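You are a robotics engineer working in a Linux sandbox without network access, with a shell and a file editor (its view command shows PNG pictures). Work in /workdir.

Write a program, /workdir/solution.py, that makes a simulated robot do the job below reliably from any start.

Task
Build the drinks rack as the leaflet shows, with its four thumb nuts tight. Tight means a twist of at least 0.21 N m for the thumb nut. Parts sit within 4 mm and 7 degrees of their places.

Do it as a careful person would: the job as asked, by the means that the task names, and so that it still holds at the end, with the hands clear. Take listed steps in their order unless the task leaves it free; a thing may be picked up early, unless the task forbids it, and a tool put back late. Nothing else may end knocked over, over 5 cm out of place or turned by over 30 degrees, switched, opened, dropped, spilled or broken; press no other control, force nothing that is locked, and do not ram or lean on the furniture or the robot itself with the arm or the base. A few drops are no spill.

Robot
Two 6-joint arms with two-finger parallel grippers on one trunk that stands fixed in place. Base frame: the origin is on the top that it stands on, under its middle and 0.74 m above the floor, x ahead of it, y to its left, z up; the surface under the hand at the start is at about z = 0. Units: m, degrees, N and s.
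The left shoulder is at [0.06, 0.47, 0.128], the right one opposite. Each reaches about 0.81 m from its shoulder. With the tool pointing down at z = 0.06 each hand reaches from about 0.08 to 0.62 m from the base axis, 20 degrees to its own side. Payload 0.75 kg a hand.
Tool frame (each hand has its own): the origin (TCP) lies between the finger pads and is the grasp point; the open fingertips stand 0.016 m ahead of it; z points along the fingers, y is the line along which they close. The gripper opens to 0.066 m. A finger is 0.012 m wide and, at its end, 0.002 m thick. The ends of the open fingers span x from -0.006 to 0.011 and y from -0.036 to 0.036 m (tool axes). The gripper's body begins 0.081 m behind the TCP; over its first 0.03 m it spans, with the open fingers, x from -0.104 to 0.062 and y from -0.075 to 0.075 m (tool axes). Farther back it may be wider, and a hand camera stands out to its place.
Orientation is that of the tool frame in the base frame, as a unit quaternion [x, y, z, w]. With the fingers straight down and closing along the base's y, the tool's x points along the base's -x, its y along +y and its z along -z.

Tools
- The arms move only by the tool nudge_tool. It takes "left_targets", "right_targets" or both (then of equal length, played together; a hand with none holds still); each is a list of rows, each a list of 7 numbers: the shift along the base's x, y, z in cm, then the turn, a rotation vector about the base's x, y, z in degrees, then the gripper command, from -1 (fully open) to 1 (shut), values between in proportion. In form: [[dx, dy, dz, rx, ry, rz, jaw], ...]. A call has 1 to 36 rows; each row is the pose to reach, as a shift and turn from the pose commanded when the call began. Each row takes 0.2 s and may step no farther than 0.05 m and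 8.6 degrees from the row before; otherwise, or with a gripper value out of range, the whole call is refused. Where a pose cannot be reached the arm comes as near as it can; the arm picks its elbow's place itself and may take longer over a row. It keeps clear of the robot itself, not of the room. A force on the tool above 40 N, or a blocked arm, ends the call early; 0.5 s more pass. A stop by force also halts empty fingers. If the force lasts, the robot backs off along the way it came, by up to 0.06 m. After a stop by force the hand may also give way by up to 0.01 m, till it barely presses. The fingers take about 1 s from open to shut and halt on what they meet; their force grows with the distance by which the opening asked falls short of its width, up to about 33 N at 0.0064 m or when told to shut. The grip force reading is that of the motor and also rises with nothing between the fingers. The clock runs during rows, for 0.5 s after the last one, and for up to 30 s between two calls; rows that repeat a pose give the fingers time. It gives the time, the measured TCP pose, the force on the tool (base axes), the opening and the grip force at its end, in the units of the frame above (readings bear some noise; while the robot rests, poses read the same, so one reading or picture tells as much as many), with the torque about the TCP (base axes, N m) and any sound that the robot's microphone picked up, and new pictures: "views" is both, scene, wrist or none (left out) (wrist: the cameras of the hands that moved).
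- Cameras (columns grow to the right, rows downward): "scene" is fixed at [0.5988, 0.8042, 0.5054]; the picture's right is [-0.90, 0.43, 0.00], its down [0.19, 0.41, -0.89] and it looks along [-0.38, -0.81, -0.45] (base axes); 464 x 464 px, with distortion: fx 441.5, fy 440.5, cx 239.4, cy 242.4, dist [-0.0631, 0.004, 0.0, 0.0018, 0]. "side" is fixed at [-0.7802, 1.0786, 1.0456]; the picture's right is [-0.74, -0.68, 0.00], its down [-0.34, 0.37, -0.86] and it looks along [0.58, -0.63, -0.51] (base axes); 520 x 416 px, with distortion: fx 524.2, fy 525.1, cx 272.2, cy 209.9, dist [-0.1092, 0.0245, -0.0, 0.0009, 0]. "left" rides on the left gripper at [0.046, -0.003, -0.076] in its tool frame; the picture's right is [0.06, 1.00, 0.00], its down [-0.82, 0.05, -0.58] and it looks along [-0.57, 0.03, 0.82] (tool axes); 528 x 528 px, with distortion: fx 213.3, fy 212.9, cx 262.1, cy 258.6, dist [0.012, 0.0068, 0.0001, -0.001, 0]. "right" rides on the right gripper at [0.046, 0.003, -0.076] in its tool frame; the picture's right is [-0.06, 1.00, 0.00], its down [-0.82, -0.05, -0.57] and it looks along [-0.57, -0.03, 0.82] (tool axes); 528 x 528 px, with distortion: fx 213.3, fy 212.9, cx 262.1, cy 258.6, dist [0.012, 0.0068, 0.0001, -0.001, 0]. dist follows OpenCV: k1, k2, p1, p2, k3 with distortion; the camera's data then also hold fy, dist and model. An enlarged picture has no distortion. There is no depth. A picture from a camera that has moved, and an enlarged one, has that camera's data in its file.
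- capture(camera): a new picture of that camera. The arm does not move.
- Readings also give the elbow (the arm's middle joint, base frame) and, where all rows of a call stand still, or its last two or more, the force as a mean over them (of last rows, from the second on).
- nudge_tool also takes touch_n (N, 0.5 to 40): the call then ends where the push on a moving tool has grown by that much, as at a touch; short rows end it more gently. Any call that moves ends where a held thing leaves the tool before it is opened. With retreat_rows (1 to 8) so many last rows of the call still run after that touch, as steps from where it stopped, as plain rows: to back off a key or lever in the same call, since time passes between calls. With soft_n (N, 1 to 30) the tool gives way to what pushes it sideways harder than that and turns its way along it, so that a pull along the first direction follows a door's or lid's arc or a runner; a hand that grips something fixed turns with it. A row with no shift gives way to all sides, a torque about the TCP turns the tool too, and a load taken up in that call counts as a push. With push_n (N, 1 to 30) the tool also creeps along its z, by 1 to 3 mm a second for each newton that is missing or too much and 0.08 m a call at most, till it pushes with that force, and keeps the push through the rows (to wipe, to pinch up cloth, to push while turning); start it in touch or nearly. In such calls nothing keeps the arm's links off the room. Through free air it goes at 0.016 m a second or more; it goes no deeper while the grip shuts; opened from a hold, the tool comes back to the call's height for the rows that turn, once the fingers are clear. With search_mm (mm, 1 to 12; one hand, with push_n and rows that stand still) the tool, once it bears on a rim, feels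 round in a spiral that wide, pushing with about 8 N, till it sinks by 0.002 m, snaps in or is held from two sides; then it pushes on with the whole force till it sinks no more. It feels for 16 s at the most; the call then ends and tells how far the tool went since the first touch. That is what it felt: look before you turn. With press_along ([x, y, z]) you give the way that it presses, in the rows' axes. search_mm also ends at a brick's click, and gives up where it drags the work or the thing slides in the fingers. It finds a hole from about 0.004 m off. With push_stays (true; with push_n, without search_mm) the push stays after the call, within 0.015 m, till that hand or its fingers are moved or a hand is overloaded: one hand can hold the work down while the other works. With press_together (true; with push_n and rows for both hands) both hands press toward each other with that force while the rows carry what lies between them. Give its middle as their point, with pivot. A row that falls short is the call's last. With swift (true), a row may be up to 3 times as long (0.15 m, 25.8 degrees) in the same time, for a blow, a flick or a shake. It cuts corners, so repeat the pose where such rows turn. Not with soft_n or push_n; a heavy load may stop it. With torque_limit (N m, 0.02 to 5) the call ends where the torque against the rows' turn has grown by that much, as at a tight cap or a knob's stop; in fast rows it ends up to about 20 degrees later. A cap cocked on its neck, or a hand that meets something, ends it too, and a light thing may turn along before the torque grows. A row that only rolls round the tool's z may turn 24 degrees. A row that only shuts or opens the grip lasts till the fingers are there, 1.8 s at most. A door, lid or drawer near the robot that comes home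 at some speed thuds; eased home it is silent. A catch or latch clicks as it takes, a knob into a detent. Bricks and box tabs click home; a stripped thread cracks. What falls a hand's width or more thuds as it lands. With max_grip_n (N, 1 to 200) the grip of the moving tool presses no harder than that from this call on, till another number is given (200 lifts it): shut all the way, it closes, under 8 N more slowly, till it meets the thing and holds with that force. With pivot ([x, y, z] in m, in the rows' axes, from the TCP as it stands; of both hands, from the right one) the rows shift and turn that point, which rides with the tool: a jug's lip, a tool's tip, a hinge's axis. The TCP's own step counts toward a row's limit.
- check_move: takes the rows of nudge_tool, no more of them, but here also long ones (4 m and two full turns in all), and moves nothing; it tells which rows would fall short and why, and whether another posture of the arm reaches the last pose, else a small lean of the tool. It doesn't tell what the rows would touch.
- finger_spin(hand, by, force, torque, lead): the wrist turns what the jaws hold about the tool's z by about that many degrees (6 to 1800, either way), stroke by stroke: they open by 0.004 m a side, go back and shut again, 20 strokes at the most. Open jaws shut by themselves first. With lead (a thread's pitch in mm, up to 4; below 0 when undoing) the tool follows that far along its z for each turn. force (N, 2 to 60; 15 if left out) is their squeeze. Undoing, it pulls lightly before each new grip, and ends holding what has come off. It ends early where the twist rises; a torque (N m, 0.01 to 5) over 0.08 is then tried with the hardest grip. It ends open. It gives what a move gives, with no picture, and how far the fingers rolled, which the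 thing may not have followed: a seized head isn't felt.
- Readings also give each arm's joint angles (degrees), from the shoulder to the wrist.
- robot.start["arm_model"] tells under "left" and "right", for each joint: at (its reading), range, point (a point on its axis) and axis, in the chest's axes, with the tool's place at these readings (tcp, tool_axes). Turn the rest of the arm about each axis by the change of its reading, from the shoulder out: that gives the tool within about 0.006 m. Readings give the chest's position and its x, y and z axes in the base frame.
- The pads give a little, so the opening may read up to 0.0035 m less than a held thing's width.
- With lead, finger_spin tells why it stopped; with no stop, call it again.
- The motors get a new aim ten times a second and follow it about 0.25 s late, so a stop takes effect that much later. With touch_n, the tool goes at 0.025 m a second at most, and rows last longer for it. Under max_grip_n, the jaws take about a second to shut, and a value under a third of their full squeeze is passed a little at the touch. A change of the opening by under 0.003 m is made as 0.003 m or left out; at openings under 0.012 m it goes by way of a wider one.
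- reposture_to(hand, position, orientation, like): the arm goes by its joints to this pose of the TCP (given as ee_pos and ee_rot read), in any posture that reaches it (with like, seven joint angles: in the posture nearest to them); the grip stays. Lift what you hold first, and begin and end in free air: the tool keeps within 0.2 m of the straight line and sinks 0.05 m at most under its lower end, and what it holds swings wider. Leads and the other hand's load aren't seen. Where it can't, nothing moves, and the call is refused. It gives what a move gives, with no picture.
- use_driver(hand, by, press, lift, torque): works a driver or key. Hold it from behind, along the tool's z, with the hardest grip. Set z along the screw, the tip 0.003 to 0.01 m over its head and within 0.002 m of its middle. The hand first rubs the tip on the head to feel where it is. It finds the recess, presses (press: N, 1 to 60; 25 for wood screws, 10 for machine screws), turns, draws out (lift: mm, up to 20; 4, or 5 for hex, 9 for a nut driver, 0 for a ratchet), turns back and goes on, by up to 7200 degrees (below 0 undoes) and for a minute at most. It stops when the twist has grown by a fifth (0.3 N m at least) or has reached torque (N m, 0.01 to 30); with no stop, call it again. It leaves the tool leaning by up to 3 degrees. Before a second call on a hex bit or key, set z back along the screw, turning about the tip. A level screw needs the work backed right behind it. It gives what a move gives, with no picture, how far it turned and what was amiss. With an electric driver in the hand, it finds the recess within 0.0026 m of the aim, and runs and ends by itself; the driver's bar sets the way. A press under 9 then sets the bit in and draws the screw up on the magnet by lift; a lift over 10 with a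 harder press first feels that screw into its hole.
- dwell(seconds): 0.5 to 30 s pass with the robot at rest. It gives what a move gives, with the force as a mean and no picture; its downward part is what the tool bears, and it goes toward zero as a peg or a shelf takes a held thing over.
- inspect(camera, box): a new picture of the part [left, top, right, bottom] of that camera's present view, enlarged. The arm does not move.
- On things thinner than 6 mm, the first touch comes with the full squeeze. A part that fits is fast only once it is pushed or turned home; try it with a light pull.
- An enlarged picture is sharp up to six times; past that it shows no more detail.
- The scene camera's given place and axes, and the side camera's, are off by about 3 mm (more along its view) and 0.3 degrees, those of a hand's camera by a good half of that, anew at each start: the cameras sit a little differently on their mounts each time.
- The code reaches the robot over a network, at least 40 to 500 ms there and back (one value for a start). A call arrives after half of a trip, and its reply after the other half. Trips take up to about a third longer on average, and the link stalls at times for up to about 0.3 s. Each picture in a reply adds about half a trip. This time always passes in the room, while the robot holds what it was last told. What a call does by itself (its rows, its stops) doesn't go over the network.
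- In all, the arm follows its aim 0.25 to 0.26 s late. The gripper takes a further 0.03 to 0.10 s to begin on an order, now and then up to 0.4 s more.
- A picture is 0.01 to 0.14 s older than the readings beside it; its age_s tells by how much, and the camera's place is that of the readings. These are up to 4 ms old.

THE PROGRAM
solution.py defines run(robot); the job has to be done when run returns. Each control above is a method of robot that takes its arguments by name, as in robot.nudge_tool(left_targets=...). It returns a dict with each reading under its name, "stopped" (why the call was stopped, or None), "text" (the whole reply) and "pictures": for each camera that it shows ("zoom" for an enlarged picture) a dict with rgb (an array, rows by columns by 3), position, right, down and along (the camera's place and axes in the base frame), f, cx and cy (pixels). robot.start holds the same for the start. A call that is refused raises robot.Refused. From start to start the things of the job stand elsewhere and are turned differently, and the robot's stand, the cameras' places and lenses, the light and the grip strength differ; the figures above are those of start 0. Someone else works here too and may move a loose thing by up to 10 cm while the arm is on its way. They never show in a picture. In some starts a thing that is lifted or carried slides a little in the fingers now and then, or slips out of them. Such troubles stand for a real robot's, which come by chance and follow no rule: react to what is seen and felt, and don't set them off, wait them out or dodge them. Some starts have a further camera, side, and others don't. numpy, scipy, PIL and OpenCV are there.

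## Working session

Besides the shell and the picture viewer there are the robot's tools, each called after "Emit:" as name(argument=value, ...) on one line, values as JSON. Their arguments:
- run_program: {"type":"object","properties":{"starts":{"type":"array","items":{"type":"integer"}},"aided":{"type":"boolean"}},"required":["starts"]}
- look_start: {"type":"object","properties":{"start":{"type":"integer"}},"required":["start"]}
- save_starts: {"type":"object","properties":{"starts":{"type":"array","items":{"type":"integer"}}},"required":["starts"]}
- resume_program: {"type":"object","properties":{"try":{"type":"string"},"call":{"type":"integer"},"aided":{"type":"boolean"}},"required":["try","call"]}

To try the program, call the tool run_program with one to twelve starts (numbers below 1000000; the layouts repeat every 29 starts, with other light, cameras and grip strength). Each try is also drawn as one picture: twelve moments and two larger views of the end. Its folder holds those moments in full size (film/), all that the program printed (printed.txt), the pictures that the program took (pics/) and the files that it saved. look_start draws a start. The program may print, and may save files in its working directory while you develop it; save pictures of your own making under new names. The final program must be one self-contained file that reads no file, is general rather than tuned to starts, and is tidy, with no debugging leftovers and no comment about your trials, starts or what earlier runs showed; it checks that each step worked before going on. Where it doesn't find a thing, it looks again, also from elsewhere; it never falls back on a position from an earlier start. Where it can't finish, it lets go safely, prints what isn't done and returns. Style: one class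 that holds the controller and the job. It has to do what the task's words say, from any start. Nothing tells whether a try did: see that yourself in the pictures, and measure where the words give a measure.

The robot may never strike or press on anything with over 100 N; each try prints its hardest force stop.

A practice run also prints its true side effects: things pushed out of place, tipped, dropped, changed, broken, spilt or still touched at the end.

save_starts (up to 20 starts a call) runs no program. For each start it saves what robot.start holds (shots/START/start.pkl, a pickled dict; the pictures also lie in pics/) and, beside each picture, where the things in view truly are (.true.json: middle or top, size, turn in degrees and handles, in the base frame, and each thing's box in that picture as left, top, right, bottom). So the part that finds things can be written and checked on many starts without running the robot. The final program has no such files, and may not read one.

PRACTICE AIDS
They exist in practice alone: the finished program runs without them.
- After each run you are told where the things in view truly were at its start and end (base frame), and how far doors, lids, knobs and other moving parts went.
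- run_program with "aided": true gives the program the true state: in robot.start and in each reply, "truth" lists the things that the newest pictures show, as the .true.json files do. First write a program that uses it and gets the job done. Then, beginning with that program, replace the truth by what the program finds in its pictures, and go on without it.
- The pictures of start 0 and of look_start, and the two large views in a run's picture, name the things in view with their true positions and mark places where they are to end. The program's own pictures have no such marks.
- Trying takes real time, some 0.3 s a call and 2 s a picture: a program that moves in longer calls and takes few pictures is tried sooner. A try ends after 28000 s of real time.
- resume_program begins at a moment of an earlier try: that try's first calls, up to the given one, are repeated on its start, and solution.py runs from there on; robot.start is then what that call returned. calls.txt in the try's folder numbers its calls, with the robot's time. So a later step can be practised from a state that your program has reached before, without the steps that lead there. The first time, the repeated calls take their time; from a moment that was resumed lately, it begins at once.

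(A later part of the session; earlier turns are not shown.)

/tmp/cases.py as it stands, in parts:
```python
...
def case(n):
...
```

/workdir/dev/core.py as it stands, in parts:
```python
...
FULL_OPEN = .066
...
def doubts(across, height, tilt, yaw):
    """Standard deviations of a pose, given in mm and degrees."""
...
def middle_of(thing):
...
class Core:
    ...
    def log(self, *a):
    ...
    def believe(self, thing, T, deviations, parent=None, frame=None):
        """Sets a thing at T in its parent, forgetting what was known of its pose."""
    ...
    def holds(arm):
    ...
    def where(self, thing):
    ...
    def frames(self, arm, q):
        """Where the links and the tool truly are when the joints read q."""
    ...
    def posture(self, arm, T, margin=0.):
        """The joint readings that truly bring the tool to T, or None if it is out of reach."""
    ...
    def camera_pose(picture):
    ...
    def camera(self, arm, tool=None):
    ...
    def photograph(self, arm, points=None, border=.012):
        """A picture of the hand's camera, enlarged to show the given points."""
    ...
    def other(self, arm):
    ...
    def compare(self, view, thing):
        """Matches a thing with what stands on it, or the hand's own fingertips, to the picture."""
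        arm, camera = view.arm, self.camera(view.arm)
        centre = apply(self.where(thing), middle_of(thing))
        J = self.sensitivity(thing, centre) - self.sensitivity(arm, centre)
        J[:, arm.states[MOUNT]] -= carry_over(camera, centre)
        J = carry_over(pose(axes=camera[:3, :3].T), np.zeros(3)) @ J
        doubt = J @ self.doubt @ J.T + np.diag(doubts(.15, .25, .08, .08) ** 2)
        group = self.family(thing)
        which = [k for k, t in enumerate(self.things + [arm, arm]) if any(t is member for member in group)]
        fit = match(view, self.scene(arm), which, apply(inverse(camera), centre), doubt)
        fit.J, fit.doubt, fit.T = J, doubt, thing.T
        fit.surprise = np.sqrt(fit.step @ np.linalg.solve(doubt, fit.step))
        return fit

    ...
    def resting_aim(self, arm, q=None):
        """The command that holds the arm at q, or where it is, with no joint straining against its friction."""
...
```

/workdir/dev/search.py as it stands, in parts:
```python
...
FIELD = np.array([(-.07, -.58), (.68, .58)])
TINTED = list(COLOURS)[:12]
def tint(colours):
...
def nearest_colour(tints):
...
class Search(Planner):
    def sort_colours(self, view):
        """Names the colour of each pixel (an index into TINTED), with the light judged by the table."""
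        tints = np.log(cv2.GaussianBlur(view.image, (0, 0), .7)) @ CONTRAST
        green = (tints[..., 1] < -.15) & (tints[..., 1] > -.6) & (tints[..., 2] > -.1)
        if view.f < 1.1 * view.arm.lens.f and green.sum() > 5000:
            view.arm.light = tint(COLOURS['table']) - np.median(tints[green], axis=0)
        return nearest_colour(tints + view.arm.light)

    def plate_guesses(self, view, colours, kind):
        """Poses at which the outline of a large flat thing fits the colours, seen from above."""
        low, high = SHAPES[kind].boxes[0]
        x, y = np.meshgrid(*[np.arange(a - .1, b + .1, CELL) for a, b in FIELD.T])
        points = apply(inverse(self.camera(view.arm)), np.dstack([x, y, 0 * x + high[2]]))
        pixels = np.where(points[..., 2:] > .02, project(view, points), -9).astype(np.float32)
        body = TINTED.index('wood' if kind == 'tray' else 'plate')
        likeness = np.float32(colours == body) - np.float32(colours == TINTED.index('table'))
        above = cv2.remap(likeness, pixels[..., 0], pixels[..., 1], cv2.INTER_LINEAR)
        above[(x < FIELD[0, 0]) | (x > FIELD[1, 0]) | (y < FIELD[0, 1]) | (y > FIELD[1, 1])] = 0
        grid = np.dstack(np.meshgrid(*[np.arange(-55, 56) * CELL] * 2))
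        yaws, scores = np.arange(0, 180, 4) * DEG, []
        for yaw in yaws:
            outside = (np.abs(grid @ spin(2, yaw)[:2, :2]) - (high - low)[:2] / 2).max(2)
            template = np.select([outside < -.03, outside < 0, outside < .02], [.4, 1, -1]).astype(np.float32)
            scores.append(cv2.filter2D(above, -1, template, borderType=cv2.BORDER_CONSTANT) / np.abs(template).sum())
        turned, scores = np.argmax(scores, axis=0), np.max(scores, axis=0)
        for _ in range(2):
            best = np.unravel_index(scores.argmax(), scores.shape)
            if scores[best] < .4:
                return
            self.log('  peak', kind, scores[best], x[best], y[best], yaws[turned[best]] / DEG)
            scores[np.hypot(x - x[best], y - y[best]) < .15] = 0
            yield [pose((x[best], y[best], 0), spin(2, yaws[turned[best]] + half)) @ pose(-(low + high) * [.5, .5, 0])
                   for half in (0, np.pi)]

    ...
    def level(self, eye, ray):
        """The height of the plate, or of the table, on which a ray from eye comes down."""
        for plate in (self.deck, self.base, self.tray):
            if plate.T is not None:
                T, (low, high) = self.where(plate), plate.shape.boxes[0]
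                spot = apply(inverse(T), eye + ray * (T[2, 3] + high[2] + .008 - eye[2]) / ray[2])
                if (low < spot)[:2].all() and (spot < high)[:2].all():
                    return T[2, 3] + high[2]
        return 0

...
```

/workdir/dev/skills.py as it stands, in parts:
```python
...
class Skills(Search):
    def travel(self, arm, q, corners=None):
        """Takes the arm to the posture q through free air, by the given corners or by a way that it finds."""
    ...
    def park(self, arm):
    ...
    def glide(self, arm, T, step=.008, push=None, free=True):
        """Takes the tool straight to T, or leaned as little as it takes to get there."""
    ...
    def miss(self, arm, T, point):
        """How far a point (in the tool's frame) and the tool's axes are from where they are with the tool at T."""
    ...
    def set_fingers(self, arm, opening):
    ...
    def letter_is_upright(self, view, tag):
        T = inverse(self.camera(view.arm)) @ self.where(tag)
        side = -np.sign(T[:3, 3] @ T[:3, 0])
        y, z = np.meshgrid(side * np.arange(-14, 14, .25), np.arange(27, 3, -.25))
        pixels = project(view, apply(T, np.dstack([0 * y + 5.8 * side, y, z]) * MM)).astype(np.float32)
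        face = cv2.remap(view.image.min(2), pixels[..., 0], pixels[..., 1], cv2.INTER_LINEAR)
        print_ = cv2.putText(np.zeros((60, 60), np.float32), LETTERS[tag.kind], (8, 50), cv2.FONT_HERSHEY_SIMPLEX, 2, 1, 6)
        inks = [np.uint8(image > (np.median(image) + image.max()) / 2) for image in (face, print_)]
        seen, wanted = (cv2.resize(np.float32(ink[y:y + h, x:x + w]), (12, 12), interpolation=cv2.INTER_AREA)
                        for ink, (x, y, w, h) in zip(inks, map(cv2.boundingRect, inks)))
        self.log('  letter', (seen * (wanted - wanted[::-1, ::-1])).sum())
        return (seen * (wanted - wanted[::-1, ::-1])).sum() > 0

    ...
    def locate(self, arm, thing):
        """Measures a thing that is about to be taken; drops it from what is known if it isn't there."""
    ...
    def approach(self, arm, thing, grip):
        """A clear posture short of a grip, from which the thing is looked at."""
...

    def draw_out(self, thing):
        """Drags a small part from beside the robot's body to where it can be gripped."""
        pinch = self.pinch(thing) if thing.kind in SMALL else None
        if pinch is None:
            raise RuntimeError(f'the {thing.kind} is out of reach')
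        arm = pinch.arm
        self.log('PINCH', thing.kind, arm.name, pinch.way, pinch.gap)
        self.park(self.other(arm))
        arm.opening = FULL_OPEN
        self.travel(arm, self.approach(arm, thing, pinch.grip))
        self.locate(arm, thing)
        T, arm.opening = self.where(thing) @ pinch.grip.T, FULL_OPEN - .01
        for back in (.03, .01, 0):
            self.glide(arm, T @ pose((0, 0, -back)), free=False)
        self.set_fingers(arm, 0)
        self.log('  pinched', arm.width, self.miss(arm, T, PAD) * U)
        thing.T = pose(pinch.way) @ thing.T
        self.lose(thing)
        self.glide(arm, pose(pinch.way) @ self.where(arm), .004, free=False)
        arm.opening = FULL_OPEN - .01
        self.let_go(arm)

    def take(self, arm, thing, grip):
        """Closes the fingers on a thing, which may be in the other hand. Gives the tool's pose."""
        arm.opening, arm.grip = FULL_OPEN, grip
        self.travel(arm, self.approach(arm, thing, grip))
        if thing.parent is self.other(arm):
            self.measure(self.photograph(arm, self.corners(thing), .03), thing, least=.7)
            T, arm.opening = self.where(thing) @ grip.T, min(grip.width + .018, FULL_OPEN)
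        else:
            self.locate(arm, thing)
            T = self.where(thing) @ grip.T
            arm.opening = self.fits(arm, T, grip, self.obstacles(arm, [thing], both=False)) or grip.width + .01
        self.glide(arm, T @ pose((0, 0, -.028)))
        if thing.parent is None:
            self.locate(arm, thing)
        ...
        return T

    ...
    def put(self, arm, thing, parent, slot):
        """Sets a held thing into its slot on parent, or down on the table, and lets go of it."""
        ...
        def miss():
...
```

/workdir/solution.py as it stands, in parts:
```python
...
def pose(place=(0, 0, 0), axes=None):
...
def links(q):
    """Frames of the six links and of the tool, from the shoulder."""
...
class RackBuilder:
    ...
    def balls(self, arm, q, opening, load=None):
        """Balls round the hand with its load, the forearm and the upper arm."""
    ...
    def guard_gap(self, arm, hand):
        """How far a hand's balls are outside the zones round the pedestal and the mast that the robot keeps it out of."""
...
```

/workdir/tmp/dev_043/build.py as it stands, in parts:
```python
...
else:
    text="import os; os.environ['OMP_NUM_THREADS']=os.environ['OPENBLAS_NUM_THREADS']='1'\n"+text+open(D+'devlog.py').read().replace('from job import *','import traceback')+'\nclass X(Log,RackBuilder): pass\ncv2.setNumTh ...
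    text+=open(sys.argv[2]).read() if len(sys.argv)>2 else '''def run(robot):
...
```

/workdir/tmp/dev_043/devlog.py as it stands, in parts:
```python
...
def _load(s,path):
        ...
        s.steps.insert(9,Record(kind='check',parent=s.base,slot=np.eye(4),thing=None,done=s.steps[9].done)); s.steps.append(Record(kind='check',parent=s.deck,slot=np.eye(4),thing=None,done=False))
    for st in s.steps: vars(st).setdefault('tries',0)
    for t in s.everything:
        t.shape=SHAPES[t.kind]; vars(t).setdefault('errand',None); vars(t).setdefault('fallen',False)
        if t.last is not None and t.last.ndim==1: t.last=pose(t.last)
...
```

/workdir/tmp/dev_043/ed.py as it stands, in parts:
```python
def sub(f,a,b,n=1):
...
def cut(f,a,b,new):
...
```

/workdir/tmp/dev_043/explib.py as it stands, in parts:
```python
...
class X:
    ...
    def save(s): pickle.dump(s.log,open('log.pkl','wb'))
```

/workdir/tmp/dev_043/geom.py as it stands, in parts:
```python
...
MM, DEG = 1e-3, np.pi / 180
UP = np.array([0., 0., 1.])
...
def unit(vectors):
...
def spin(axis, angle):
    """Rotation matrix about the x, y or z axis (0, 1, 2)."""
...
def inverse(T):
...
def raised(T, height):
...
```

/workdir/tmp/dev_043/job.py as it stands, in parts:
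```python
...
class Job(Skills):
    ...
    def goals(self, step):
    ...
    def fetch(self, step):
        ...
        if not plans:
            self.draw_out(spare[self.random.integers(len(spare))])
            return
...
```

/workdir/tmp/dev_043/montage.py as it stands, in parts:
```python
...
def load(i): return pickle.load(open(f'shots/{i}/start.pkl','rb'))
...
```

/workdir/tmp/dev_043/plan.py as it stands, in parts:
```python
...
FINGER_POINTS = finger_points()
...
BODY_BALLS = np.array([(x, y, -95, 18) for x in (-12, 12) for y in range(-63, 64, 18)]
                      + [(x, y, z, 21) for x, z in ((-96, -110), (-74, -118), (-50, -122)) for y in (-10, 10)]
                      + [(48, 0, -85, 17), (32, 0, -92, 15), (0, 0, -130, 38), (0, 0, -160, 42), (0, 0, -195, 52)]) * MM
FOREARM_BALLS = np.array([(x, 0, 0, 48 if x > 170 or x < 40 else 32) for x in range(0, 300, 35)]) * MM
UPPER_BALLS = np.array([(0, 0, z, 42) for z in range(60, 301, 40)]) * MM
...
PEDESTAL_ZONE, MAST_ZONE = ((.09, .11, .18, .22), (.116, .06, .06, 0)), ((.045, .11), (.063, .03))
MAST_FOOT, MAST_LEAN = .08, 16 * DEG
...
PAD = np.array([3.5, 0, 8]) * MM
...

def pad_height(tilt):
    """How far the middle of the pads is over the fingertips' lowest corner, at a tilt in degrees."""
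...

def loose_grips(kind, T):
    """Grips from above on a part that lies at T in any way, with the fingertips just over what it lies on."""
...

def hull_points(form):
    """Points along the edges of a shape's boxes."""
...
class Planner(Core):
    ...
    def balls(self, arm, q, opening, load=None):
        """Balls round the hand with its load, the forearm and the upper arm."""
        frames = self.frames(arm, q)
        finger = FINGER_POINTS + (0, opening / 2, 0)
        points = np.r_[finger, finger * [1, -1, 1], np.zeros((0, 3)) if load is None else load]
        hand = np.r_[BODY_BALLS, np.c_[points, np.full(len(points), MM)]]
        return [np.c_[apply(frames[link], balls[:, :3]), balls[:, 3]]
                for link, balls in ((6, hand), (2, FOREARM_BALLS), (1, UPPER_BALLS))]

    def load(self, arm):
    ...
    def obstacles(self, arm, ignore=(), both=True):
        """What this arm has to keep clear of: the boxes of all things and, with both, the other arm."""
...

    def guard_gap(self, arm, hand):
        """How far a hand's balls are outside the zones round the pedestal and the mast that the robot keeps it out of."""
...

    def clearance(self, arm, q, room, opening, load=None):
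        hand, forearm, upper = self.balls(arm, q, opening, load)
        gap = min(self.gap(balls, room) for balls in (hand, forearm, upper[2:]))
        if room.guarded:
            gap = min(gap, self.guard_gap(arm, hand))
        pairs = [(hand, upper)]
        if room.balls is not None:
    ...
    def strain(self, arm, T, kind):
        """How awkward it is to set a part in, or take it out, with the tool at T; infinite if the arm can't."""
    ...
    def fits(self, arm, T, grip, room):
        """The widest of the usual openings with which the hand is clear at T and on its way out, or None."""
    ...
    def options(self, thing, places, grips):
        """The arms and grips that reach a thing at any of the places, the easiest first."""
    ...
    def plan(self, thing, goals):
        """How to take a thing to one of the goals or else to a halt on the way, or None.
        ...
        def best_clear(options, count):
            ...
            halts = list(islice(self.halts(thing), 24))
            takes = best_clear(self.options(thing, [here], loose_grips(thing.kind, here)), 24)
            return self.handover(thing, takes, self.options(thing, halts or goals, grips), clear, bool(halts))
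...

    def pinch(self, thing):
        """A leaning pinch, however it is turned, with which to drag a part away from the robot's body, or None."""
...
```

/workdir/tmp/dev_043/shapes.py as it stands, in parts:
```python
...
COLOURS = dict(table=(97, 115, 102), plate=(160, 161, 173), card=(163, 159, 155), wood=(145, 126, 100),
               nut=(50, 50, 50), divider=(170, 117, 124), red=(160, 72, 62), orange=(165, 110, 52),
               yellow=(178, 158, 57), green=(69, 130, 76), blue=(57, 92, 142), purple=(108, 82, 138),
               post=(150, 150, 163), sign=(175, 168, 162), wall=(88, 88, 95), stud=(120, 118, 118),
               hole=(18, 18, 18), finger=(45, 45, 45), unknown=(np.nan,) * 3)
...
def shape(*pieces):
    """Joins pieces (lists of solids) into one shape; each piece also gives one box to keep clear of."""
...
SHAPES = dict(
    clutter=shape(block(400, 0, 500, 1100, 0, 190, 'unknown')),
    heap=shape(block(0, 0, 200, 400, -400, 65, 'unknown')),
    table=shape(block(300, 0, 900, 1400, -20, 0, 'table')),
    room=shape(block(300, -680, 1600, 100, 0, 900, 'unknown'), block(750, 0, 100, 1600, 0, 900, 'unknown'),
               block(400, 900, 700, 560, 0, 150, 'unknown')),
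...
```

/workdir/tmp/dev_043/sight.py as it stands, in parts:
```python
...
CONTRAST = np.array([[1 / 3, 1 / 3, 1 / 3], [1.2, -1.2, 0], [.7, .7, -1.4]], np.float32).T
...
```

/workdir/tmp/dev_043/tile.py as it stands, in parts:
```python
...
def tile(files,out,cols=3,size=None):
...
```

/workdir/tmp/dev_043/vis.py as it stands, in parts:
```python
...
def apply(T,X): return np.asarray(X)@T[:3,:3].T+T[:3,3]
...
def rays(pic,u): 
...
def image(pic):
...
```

```bash
cd /workdir; python3 - <<'E'
import json,glob,os
fs=sorted(glob.glob('runs/044_start105/pics/*zoom.json'),key=lambda f:int(os.path.basename(f).split('_')[0]))
w=[f for f in fs if json.load(open(f))['f']<230 and json.load(open(f))['position'][1]>0.2]
print(len(fs),len(w))
for f in w: j=json.load(open(f)); print(os.path.basename(f),[round(x,2) for x in j['position']])
os.system('python3 dev/tile.py 4 400 '+' '.join(f[:-5]+'.png' for f in w[:12]))
E
```

```text
60 12
007_zoom.json [0.3, 0.38, 0.39]
027_zoom.json [0.28, 0.26, 0.38]
031_zoom.json [0.19, 0.28, 0.4]
034_zoom.json [0.4, 0.31, 0.34]
037_zoom.json [0.34, 0.4, 0.37]
073_zoom.json [0.29, 0.37, 0.4]
079_zoom.json [0.36, 0.25, 0.35]
083_zoom.json [0.21, 0.21, 0.42]
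086_zoom.json [0.3, 0.28, 0.41]
090_zoom.json [0.2, 0.29, 0.43]
093_zoom.json [0.35, 0.3, 0.38]
096_zoom.json [0.3, 0.46, 0.42]
```

View /workdir/tmp/t.png

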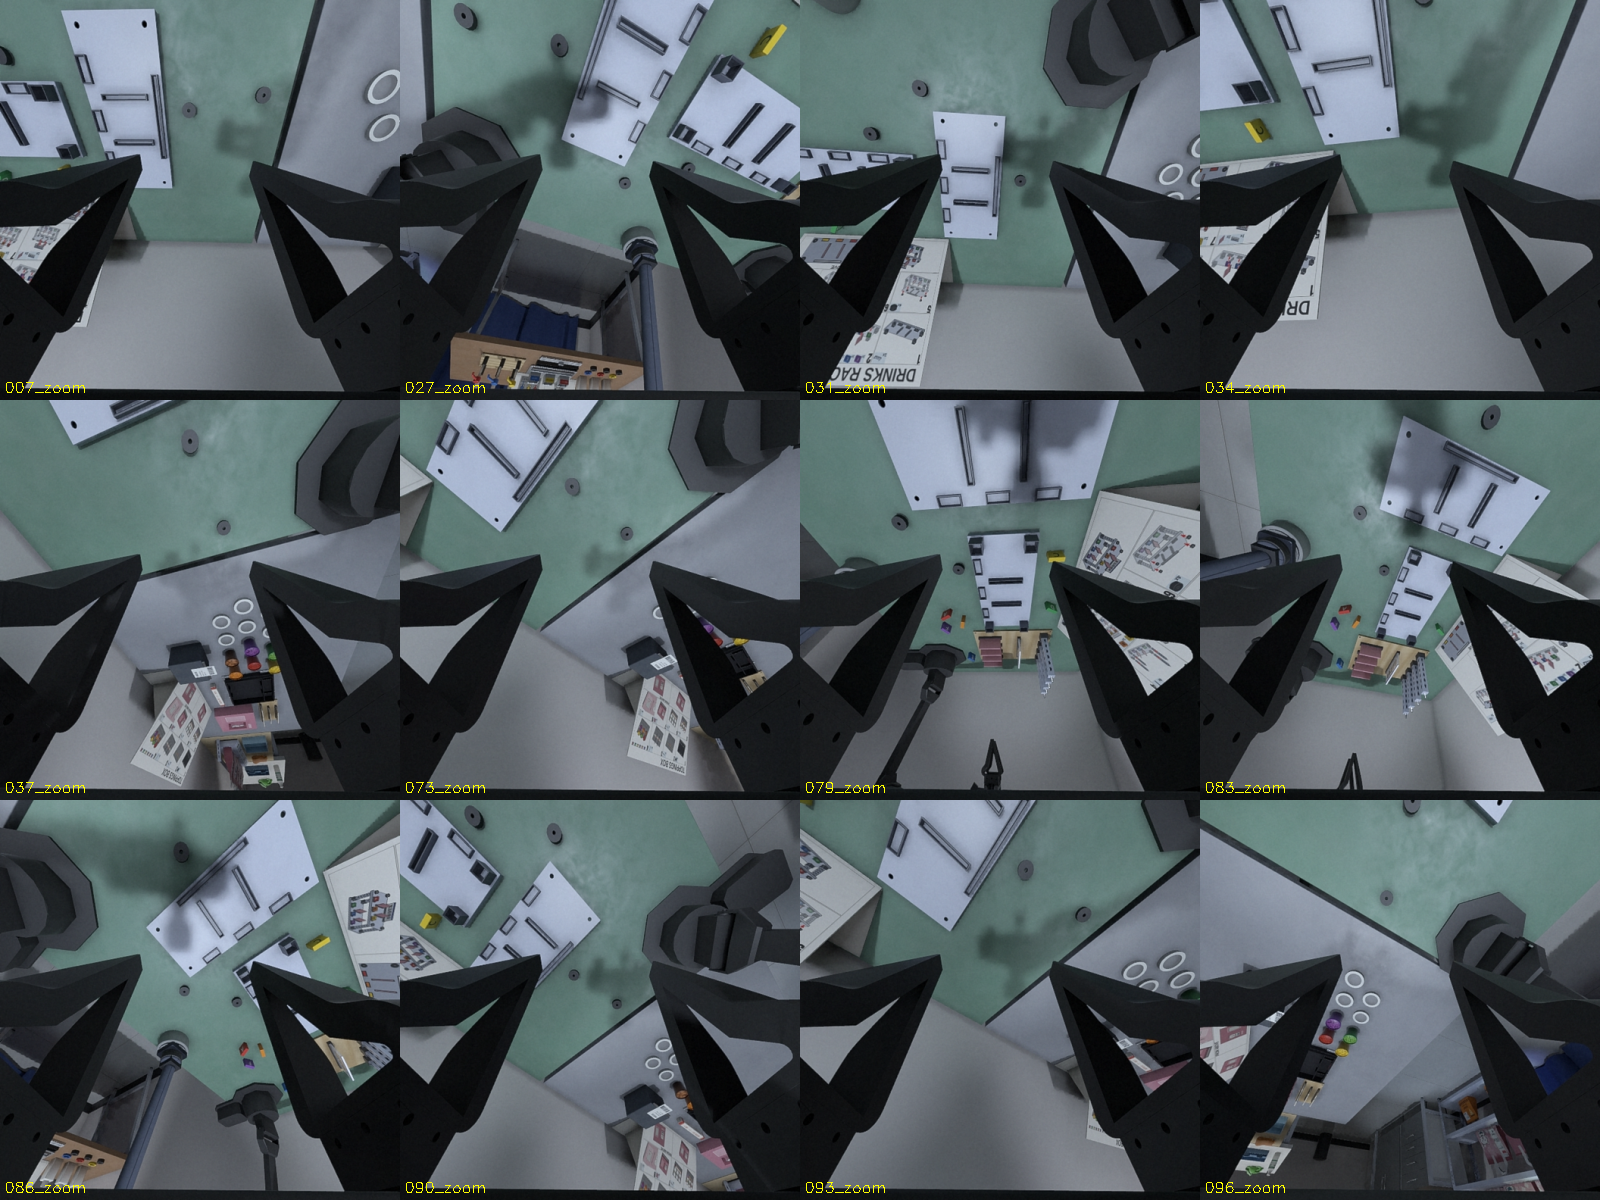

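```bash
cd /workdir; cat > /tmp/t.py <<'E'
exec(open('/tmp/cases.py').read())
s=load('044_start105',122)
pal=np.array([COLOURS[n] for n in TINTED],np.uint8); pal[1]=(255,255,255); pal[4]=(0,0,0)
ims=[]
for name,pts in (('007',[(250,145),(347,125)]),('037',[(251,55),(295,167)]),('096',[(246,129)])):
    b=f'/workdir/runs/044_start105/pics/{name}_zoom'; p=json.load(open(b+'.json')); p['rgb']=np.array(Image.open(b+'.png').convert('RGB')); s.rb.pic=p
    v=s.photograph(s.left); c=s.sort_colours(v)
    t=np.log(cv2.GaussianBlur(v.image,(0,0),.7))@CONTRAST+s.left.light
    for x,y in pts: print(name,p['rgb'][y+4,x+4],t[y+4,x+4],TINTED[c[y+4,x+4]],'table',t[y+25,x-20],s.left.light)
    ims.append(pal[c])
print({n:tint(COLOURS[n]) for n in TINTED[:5]})
Image.fromarray(np.hstack(ims)).save('/workdir/tmp/t.png')
E
python3 /tmp/t.py
```

```text
007 [81 88 96] [ 4.56 -0.09 -0.17] plate table [ 4.79 -0.23 -0.13] 0.0
007 [75 81 88] [ 4.5  -0.08 -0.16] plate table [ 4.89 -0.26 -0.12] 0.0
037 [ 87  94 102] [ 4.64 -0.08 -0.17] plate table [ 4.84 -0.27 -0.12] 0.0
037 [ 88  94 104] [ 4.62 -0.07 -0.16] plate table [ 4.94 -0.26 -0.11] 0.0
096 [ 89  96 107] [ 4.66 -0.09 -0.18] plate table [ 5.01 -0.25 -0.12] 0.0
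{'table': array([ 4.72, -0.19,  0.05], dtype=float32), 'plate': array([ 5.15, -0.01, -0.1 ], dtype=float32), 'card': array([5.12, 0.03, 0.05], dtype=float32), 'wood': array([4.87, 0.16, 0.39], dtype=float32), 'nut': array([ 4.06,  0.  , -0.  ], dtype=float32)}
```

View /workdir/tmp/t.png

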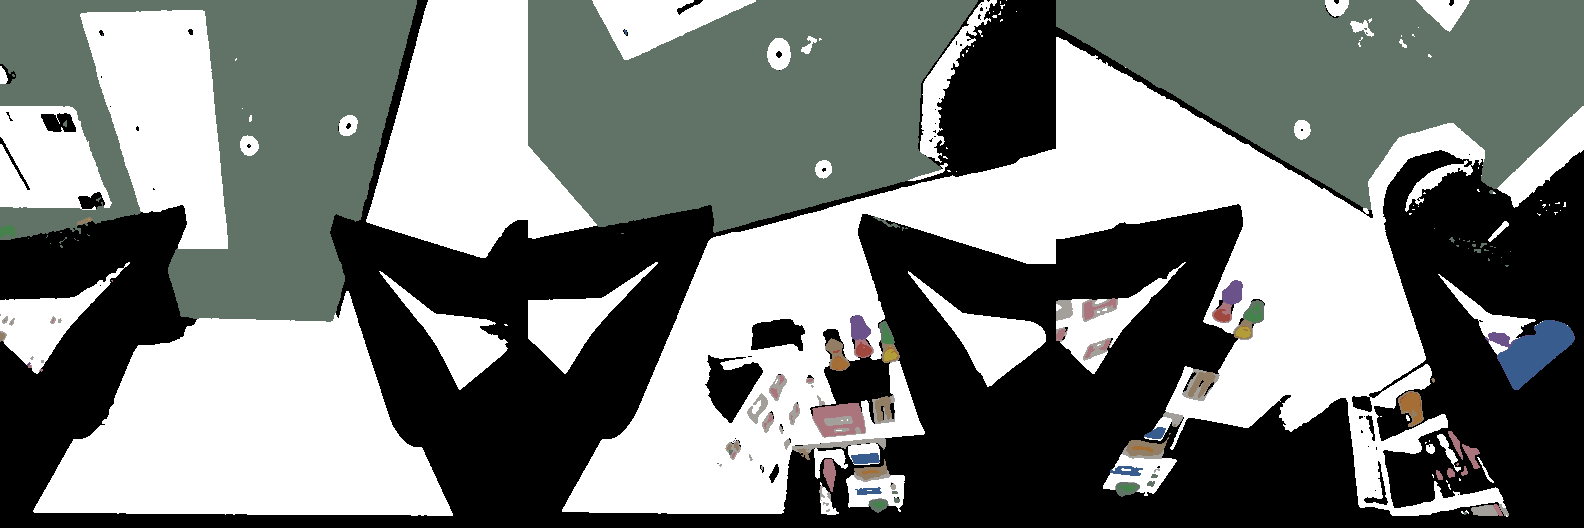

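```bash
cd /workdir; cat > /tmp/t.py <<'E'
import sys; sys.path.insert(0,'/workdir/dev')
from replay import *
import glob
rows=[]
for d in sorted(glob.glob('/workdir/shots/*/pics'))+sorted(glob.glob('/workdir/runs/044*/pics')):
    for side in ('left','right'):
        f=glob.glob(d+f'/*_{side}.json')
        if not f: continue
        b=sorted(f)[0][:-5]; p=json.load(open(b+'.json')); rgb=np.array(Image.open(b+'.png').convert('RGB'))
        if rgb.shape[0]!=528: continue
        C=Core.camera_pose(p); t=np.log(cv2.GaussianBlur(rgb.astype(np.float32),(0,0),1)+8)@CONTRAST
        u=np.dstack(np.meshgrid(np.arange(528),np.arange(528))); r=np.dstack([(u-[p['cx'],p['cy']])/p['f'],np.ones((528,528))])@C[:3,:3].T
        P=C[:3,3]-r*(C[2,3]/np.minimum(r[...,2:],-1e-3)); m=(P[...,0]>.05)&(P[...,0]<.55)&(abs(P[...,1])<.56)&(u[...,1]<200)
        x=t[m]; lo=np.percentile(x[:,1],15); g=x[x[:,1]<lo+.05]
        fin=np.median(t[330:400,10:40].reshape(-1,3),0)
        rows.append((*np.median(g,0),len(g)/len(x),*fin))
a=np.array(rows); print(len(a)); 
for q in (0,5,50,95,100): print(q,np.percentile(a,q,axis=0))
E
python3 /tmp/t.py; grep -n "light" dev/*.py | grep -v "^dev/\(vis\|cal\|explib\)" | cut -c1-150
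```

```text
74
0 [ 4.1  -0.34 -0.15  0.17  2.65 -0.15 -0.15]
5 [ 4.52 -0.26 -0.09  0.23  3.23 -0.07 -0.1 ]
50 [ 4.71 -0.2   0.02  0.4   3.59 -0.    0.03]
95 [ 4.86 -0.13  0.11  0.56  5.04  0.08  0.14]
100 [4.99 0.   0.28 0.65 5.21 0.2  0.28]
dev/core.py:67:                      fingers_seen=False, light=0., idle=[.07], trail=TRAIL.copy(),
dev/search.py:34:        """Names the colour of each pixel (an index into TINTED), with the light judged by the table."""
dev/search.py:38:            view.arm.light = tint(COLOURS['table']) - np.median(tints[green], axis=0)
dev/search.py:39:        return nearest_colour(tints + view.arm.light)
dev/search.py:73:        light = np.log(view.image.mean(2))
dev/search.py:74:        dark = np.clip(cv2.morphologyEx(light, cv2.MORPH_BLACKHAT, np.ones((17, 17))) - .2, 0, .6) * (expected >= 0)
dev/sight.py:39:        light = .6 + .4 * np.clip(form.planes[face, :3] @ (up @ T[:3, :3]), 0, 1)
dev/sight.py:40:        depth[i[hit]], colour[i[hit]], who[i[hit]] = near[hit].min(1), form.colours[face] * light[:, None], k
```

```bash
cd /workdir; grep -h "REPLY\|TROUBLE" runs/044_start10[1-7]/out.txt | uniq -f2 | cut -c1-330 | head -20; cat dev/cm.py | head -40 | cut -c1-200
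```

```text
 372.0 #199 TROUBLE the orange is not where it seemed to be
2350.6 #1241   REPLY right None ["right hand out of reach, approached as far as the arm can: row 6 (row 6: the arm would meet the robot's body; short by 0.01 m and 0.0 degrees)"]
2352.4 #1242 TROUBLE the hand was stopped on its way
 919.1 #584 TROUBLE the nut is not where it was
1308.3 #692 TROUBLE there is no clear way
2335.9 #1238   REPLY right stopped in row 12 (right hand): the held thing left the tool; the commanded pose is now the measured one ['heard: thud']
2337.8 #1239 TROUBLE the yellow slipped out of the fingers
2386.8 #1255 TROUBLE the yellow is out of reach
 215.7 #94 TROUBLE not found: nut
 269.6 #122 TROUBLE the blue is out of reach
 968.3 #551 TROUBLE the nut is not where it was
1261.3 #678   REPLY left stopped in row 24 (left hand): the torque grew by the amount asked; the commanded pose is now the measured one []
2357.3 #1264 TROUBLE the sign does not sit in its place
from job import *
import pickle,re,collections
np.set_printoptions(precision=1,suppress=True,linewidth=200)
out,sh=pickle.load(open('/workdir/runs/032_start6/cm.pkl','rb'))
c=collections.Counter(re.sub(r'[-\d.]+','#',o[5])[:200] for o in out)
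for k,v in c.most_common(6): print(v,repr(k))
rows=[]
for name,q,T,g,n,t in out:
    bad=bool(re.search(rf"row {n}: the arm would meet",t)) or ("robot's body" in t and f'{n}' in t)
    rows.append((g*1000,"robot's body" in t,abs(T[1,3])>.22))
rows=np.array(rows)
for ped in (1,0):
    for lo in range(-5,45,5):
        m=(rows[:,0]>=lo)&(rows[:,0]<lo+5)&(rows[:,2]==ped); print(ped,lo,m.sum(),rows[m,1].sum(),end=' | ')
    print()
F=[];Y=[];S=[]
for name,q,T,g,n,t in out:
    if abs(T[1,3])<.22 or ('short' in t and 'body' not in t): continue
    s0=sh[name=='right']; L=pose(s0)@np.array(links(q)); f={}
    pts=dict(tip=(0,0,.016),tcp=(0,0,0),f40=(0,0,-.04),b=(0,0,-.095),b13=(0,0,-.13),b16=(0,0,-.16),w=(0,0,-.2),cam=(.048,0,-.085),mot=(-.096,0,-.11),mot2=(-.06,0,-.12))
    for k,p in pts.items():
        P=apply(L[6],p); f['r_'+k]=np.hypot(*(P-s0)[:2]); f['d_'+k]=np.linalg.norm(P-s0)
    for k,y,z in (('rail',.075,-.095),('fing',.03,0),('fing2',.045,-.06)):
        P=apply(L[6],[(0,y,z),(0,-y,z)]); f['r_'+k]=np.hypot(*(P-s0)[:,:2].T).min(); f['d_'+k]=np.linalg.norm(P-s0,axis=1).min()
    for j in range(6): f[f'q{j}']=q[j]; f[f'aq{j}']=abs(q[j])
    f['z']=T[2,3]; f['g']=g
    F.append(list(f.values())); Y.append('body' in t); m=re.search(r'short by ([\d.]+)',t); S.append(float(m[1]) if m else 0)
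F=np.array(F);Y=np.array(Y);K=list(f); print(len(Y),Y.sum())
left=np.ones(len(Y),bool)
for it in range(6):
    best=[]
    for j,k in enumerate(K):
        for sg in (1,-1):
            v=sg*F[:,j]
            for th in np.unique(v[left]):
                m=left&(v<=th); best.append((Y[m].sum()-4*(~Y[m]).sum(),k,sg,sg*th,Y[m].sum(),(~Y[m]).sum(),j,th))
    best.sort(reverse=True); b=best[0]; print(b[:6]); left&=~(b[2]*F[:,b[6]]<=b[7]); print('  left',Y[left].sum(),(~Y[left]).sum())
```

```bash
cd /workdir; cat > /tmp/t.py <<'E'
exec(open('/tmp/cases.py').read())
import re
out,sh=pickle.load(open('/workdir/runs/032_start6/cm.pkl','rb'))
s=load('044_start105',122); s.caution=0
for a in s.arms: a.errors[:]=0
print(len(out),out[0][5][:200]); 
rows=[]
for name,q,T,g,n,t in out:
    if 'short' in t and 'body' not in t: continue
    arm=s.left if name=='left' else s.right
    m=re.search(r'short by ([\d.]+)',t)
    rows.append([abs(T[1,3])>.22,'body' in t,float(m[1]) if m else 0]+[s.guard_gap(arm,s.balls(arm,q,o)[0])*1000 for o in (0.02,.045,.066)]+[np.linalg.norm((pose(arm.shoulder)@links(q)[6]-T)[:3,3])*1000])
r=np.array(rows); print('T vs nominal',np.percentile(r[:,6],(0,50,100)))
for ped in (1,0):
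  for c in (3,5):
    print('ped',ped,'col',c,end=': ')
    for lo in range(-25,20,5):
        m=(r[:,c]>=lo)&(r[:,c]<lo+5)&(r[:,0]==ped); print(f'{lo}:{int(r[m,1].sum())}/{m.sum()}',end=' ')
    print()
E
python3 /tmp/t.py; grep -B2 -A14 "cm.pkl" runs/032_start6/solution.py 2>/dev/null | tail -30 | cut -c1-200
```

```text
460 every row is in reach
T vs nominal [0.2 0.2 0.2]
ped 1 col 3: -25:14/14 -20:13/13 -15:19/20 -10:21/23 -5:14/20 0:15/18 5:8/12 10:8/13 15:6/24 
ped 1 col 5: -25:19/19 -20:13/14 -15:12/13 -10:14/20 -5:5/14 0:6/21 5:2/11 10:0/14 15:2/17 
ped 0 col 3: -25:1/1 -20:1/1 -15:2/3 -10:1/6 -5:3/9 0:3/6 5:0/8 10:0/7 15:0/11 
ped 0 col 5: -25:3/3 -20:2/3 -15:3/5 -10:1/12 -5:0/11 0:0/5 5:0/7 10:0/2 15:0/7 
                if n<3: s.say({k:v for k,v in t.items() if k!='pictures'})
                out.append((arm.name,q,T,g,len(rows),t['text']))
        pickle.dump((out,[a.shoulder for a in s.arms]),open('cm.pkl','wb'))
    except Exception: s.say(traceback.format_exc())
```

```bash
cd /workdir/dev; python3 - <<'E'
from ed import *
# white balance
cut('search.py','''        green = (tints[..., 1] < -.15)''','''    def plate_guesses''','''        arm, camera = view.arm, self.camera(view.arm)
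        if view.f < 1.1 * arm.lens.f:
            ways = rays(view, np.dstack(np.meshgrid(np.arange(view.size[0]), np.arange(200)))) @ camera[:3, :3].T
            spots = camera[:2, 3] - ways[..., :2] * camera[2, 3] / np.minimum(ways[..., 2:], -1e-3)
            top = tints[:200][((spots > FIELD[0] + .1) & (spots < FIELD[1] - .05)).all(2)]
            if len(top) > 5000:
                green = np.median(top[top[:, 1] < np.percentile(top[:, 1], 15) + .05], axis=0)
                arm.casts += [green - tint(COLOURS['table'])] * int(green[1] < -.08)
        return nearest_colour(tints - np.median(arm.casts or [0], axis=0))

''')
sub('core.py','light=0., ','casts=[], ')
sub('devlog.py',"    for st in s.steps: vars(st).setdefault('tries',0)\n","    for st in s.steps: vars(st).setdefault('tries',0)\n    for a in s.arms: vars(a).setdefault('casts',[])\n")
sub('search.py','''                if (low < spot)[:2].all() and (spot < high)[:2].all():''','''                if (low < spot)[:2].all() and (spot < high)[:2].all() and T[2, 3] + high[2] < eye[2]:''')
# letter
sub('skills.py','''        face = cv2.remap(view.image.min(2), pixels''','''        face = cv2.remap(view.image.min(2) / view.image.max(2), pixels''')
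# loose grips
cut('plan.py','def loose_grips','def hull_points','''def loose_grips(kind, T, floor, skews=(0,)):
    """Grips from above on a part that lies at T in any way, with the fingertips just over the floor."""
    low, high = SHAPES[kind].boxes[0]
    middle, corners = apply(T, (low + high) / 2), apply(T, SHAPES[kind].corners)
    ways = [UP, -UP] + [spin(2, yaw * DEG)[0] for yaw in range(0, 360, 30 if kind == 'nut' else 90)]
    shifts, grips = (0,) if kind == 'nut' else (0, .28, -.28), []
    for way, skew, tilt, shift in product(ways, skews, (0, 20, -20, 35, -35, 50, -50), shifts):
        closing = spin(2, skew * DEG) @ T[:3, :3] @ way
        width = np.ptp(corners @ closing)
        if width < FULL_OPEN - .004 and abs(closing[2]) < .4:
            across = unit(np.cross(closing, -UP))
            axes = np.c_[across, closing, np.cross(across, closing)] @ spin(1, tilt * DEG)
            pad = middle + shift * across * (np.abs(across @ T[:3, :3]) @ (high - low))
            pad[2] = max(pad[2], max(floor, corners[:, 2].min()) + pad_height(tilt) + 1.7 * MM)
            grips.append(Record(T=inverse(T) @ pose(pad - axes @ PAD, axes), width=width, tilt=tilt,
                                cost=(tilt / 30) ** 2 + abs(shift) + abs(skew) / 10))
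    return grips


''')
sub('plan.py','''            takes = best_clear(self.options(thing, [here], loose_grips(thing.kind, here)), 24)''','''            takes = best_clear(self.options(thing, [here], loose_grips(thing.kind, here, self.floor(thing))), 24)''')
# guard in the commanded frame
cut('plan.py','    def guard_gap','    def clearance','''    def guard_gap(self, arm, q, opening):
        """How far a hand, as commanded, is outside the zones round the pedestal and the mast that are barred to it."""
        balls = hand_balls(opening)
        x, y, z = (apply(links(self.resting_aim(arm, q))[6], balls[:, :3]) + arm.shoulder).T
        pedestal = np.hypot(x - arm.shoulder[0], y - arm.shoulder[1]) - np.interp(z, *PEDESTAL_ZONE)
        mast = np.hypot(x - np.minimum((MAST_FOOT - z) * np.tan(MAST_LEAN), 0), y) - np.interp(z, *MAST_ZONE)
        return (np.minimum(pedestal, mast) - balls[:, 3]).min() - self.caution

''')
sub('plan.py','''        if room.guarded:
            gap = min(gap, self.guard_gap(arm, hand))
''','''        if room.guarded and hand[:, 0].min() < .26:
            gap = min(gap, self.guard_gap(arm, q, opening))
''')
sub('plan.py','''        frames = self.frames(arm, q)
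        finger = FINGER_POINTS + (0, opening / 2, 0)
        points = np.r_[finger, finger * [1, -1, 1], np.zeros((0, 3)) if load is None else load]
        hand = np.r_[BODY_BALLS, np.c_[points, np.full(len(points), MM)]]
        return [np.c_[apply(frames[link], balls[:, :3]), balls[:, 3]]
                for link, balls in ((6, hand), (2, FOREARM_BALLS), (1, UPPER_BALLS))]
''','''        frames = self.frames(arm, q)
        return [np.c_[apply(frames[link], balls[:, :3]), balls[:, 3]]
                for link, balls in ((6, hand_balls(opening, load)), (2, FOREARM_BALLS), (1, UPPER_BALLS))]
''')
sub('plan.py','''def pad_height(tilt):''','''def hand_balls(opening, load=None):
    finger = FINGER_POINTS + (0, opening / 2, 0)
    points = np.r_[finger, finger * [1, -1, 1], np.zeros((0, 3)) if load is None else load]
    return np.r_[BODY_BALLS, np.c_[points, np.full(len(points), MM)]]


def pad_height(tilt):''')
cut('plan.py','    def pinch',None,'''    def floor(self, thing):
        return self.level(apply(self.where(thing), middle_of(thing)), -UP)

    def pinch(self, thing):
        """A grip, square or not, and a free spot to which a part can be taken with it; or None."""
        here, rooms = self.where(thing), {arm.name: self.obstacles(arm, [thing], both=False) for arm in self.arms}
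        foot = np.r_[apply(here, middle_of(thing))[:2], self.corners(thing)[:, 2].min()]
        halts = list(islice(self.halts(thing, pose(-foot) @ here), 120))
        takes = self.options(thing, [here], loose_grips(thing.kind, here, self.floor(thing), (0, 15, -15, 30, -30, 45)))
        for take in takes:
            gap = self.guard_gap(take.arm, self.posture(take.arm, here @ take.grip.T), take.grip.width + .01)
            take.cost += self.random.uniform(0, 3) + max(8 - gap / MM, 0)
        for take in sorted(takes, key=lambda take: take.cost):
            arm, room = take.arm, rooms[take.arm.name]
            take.opening = self.fits(arm, here @ take.grip.T, take.grip, Record(**vars(room) | dict(guarded=False)))
            for k in self.random.permutation(len(halts)) if take.opening else ():
                T, take.place = halts[k] @ take.grip.T, halts[k]
                if self.strain(arm, T, thing.kind) < 3 and self.fits(arm, T, take.grip, room):
                    return take
        return None

    def halts(self, thing, rest=np.eye(4)):
        """Free poses on the table where a thing can be left as it rests (upright), those between the arms first."""
        if thing.kind in ('divider', 'sign') and rest[2, 2] > .7:
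            return
        room, points = self.obstacles(self.left, [thing], both=False), hull_points(thing.shape)
        for field in ('centres', 'axes', 'halves'):
            setattr(room, field, getattr(room, field)[1:])
        spots = [(x, y, 0) for x in np.arange(.08, .5, .03) for y in np.arange(-.42, .43, .03)]
        for spot in sorted(spots, key=lambda spot: np.hypot(spot[0] - .17, 2 * spot[1])):
            for yaw in range(0, 360, 90 if thing.kind == 'nut' else 30):
                T = pose(spot, spin(2, yaw * DEG)) @ rest
                if self.gap(np.c_[apply(T, points), np.zeros(len(points))], room) > .025:
                    yield T
''')
cut('skills.py','    def draw_out','    def take(','''    def move_aside(self, thing):
        """Takes a part for which there is no plan to a free spot, held in whatever way it can be."""
        pinch = self.pinch(thing)
        if pinch is None:
            raise RuntimeError(f'the {thing.kind} is out of reach')
        arm, grip = pinch.arm, pinch.grip
        self.log('PINCH', thing.kind, arm.name, grip.tilt, round(grip.width, 3), round(pinch.cost, 1), pinch.place[:3, 3])
        self.park(self.other(arm))
        arm.opening, arm.grip = FULL_OPEN, grip
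        self.travel(arm, self.approach(arm, thing, grip))
        self.locate(arm, thing)
        here, arm.opening = self.where(thing), pinch.opening
        for back in (.03, .015, .007, 0):
            self.glide(arm, here @ grip.T @ pose((0, 0, -back)), free=False)
        self.set_fingers(arm, 0)
        self.log('  pinched', arm.width, self.miss(arm, here @ grip.T, PAD) * U)
        grip.width = max(arm.width + MM, 5 * MM)
        if not self.holds(arm):
            raise RuntimeError(f'the fingers missed the {thing.kind}')
        self.believe(thing, inverse(self.where(arm)) @ here, doubts(2, .5, 1, 10), arm, inverse(self.where(arm)) @ pose(here[:3, 3]))
        thing.origin, thing.errand = (None, here), None
        self.glide(arm, raised(self.where(arm), .04), free=False)
        self.put(arm, thing, None, pinch.place)

''')
sub('job.py','self.draw_out(','self.move_aside(')
E
cat > /tmp/t.py <<'E'
exec(open('/tmp/cases.py').read())
for n in (100,104,105):
    s,th,step=case(n); here=s.where(th)
    t=time.time(); p=s.plan(th,s.goals(step)); print(n,'plan',p and (p.take.grip.tilt,p.take.grip.width,round(p.cost,1)),round(time.time()-t,1))
    for k in range(4):
        th.T=here
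        t=time.time(); p=s.pinch(th); 
        if p is None: print('  no pinch'); break
        g=s.guard_gap(p.arm,s.posture(p.arm,here@p.grip.T),p.opening)
        print('  pinch',p.arm.name,p.grip.tilt,round(p.grip.width,3),round(p.grip.cost,1),'gap',round(g*1000,1),p.place[:3,3]*1000,round(time.time()-t,1),end=' ')
        th.T=p.place; q=s.plan(th,s.goals(step)); print('then',q and round(q.cost,1))
E
python3 /tmp/t.py
```

```text
100 plan (0, np.float64(0.03559999999992858), np.float64(14.5)) 1.5
  pinch right 0 0.03 0.3 gap 371.3 [115.5  -46.05   5.8 ] 0.3 then 14.3
  pinch right 0 0.036 0.0 gap 399.6 [154.84 -57.79   5.8 ] 0.3 then 14.8
  pinch right 0 0.03 0.0 gap 371.1 [194.5   46.05   5.8 ] 0.2 then 14.6
  pinch right 0 0.03 0.0 gap 370.8 [216.05  35.5    5.8 ] 0.2 then 14.6
104 plan None 0.7
  pinch left 20 0.036 0.7 gap 143.6 [130.44 -18.44   5.8 ] 0.4 then 14.8
  pinch left 20 0.036 0.7 gap 143.6 [164.77 -44.06   5.8 ] 0.4 then 14.5
  pinch left 35 0.036 1.6 gap 117.8 [211.56   9.56   5.8 ] 0.4 then 15.0
  pinch left 20 0.036 0.7 gap 143.6 [154.06  24.77   5.8 ] 0.4 then 15.2
105 plan (-20, 0.036000000000000004, np.float64(2.9)) 0.1
  pinch right 20 0.036 0.7 gap 7.8 [170.    30.15   0.06] 0.2 then 0.2
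  pinch right 20 0.036 0.7 gap 7.8 [110.    -0.15   0.06] 0.3 then 0.2
  pinch right 20 0.037 1.9 gap 13.3 [170.13  30.08   0.06] 0.3 then 0.1
  pinch right 20 0.036 0.7 gap 7.8 [110.    30.15   0.06] 0.2 then 0.2
```

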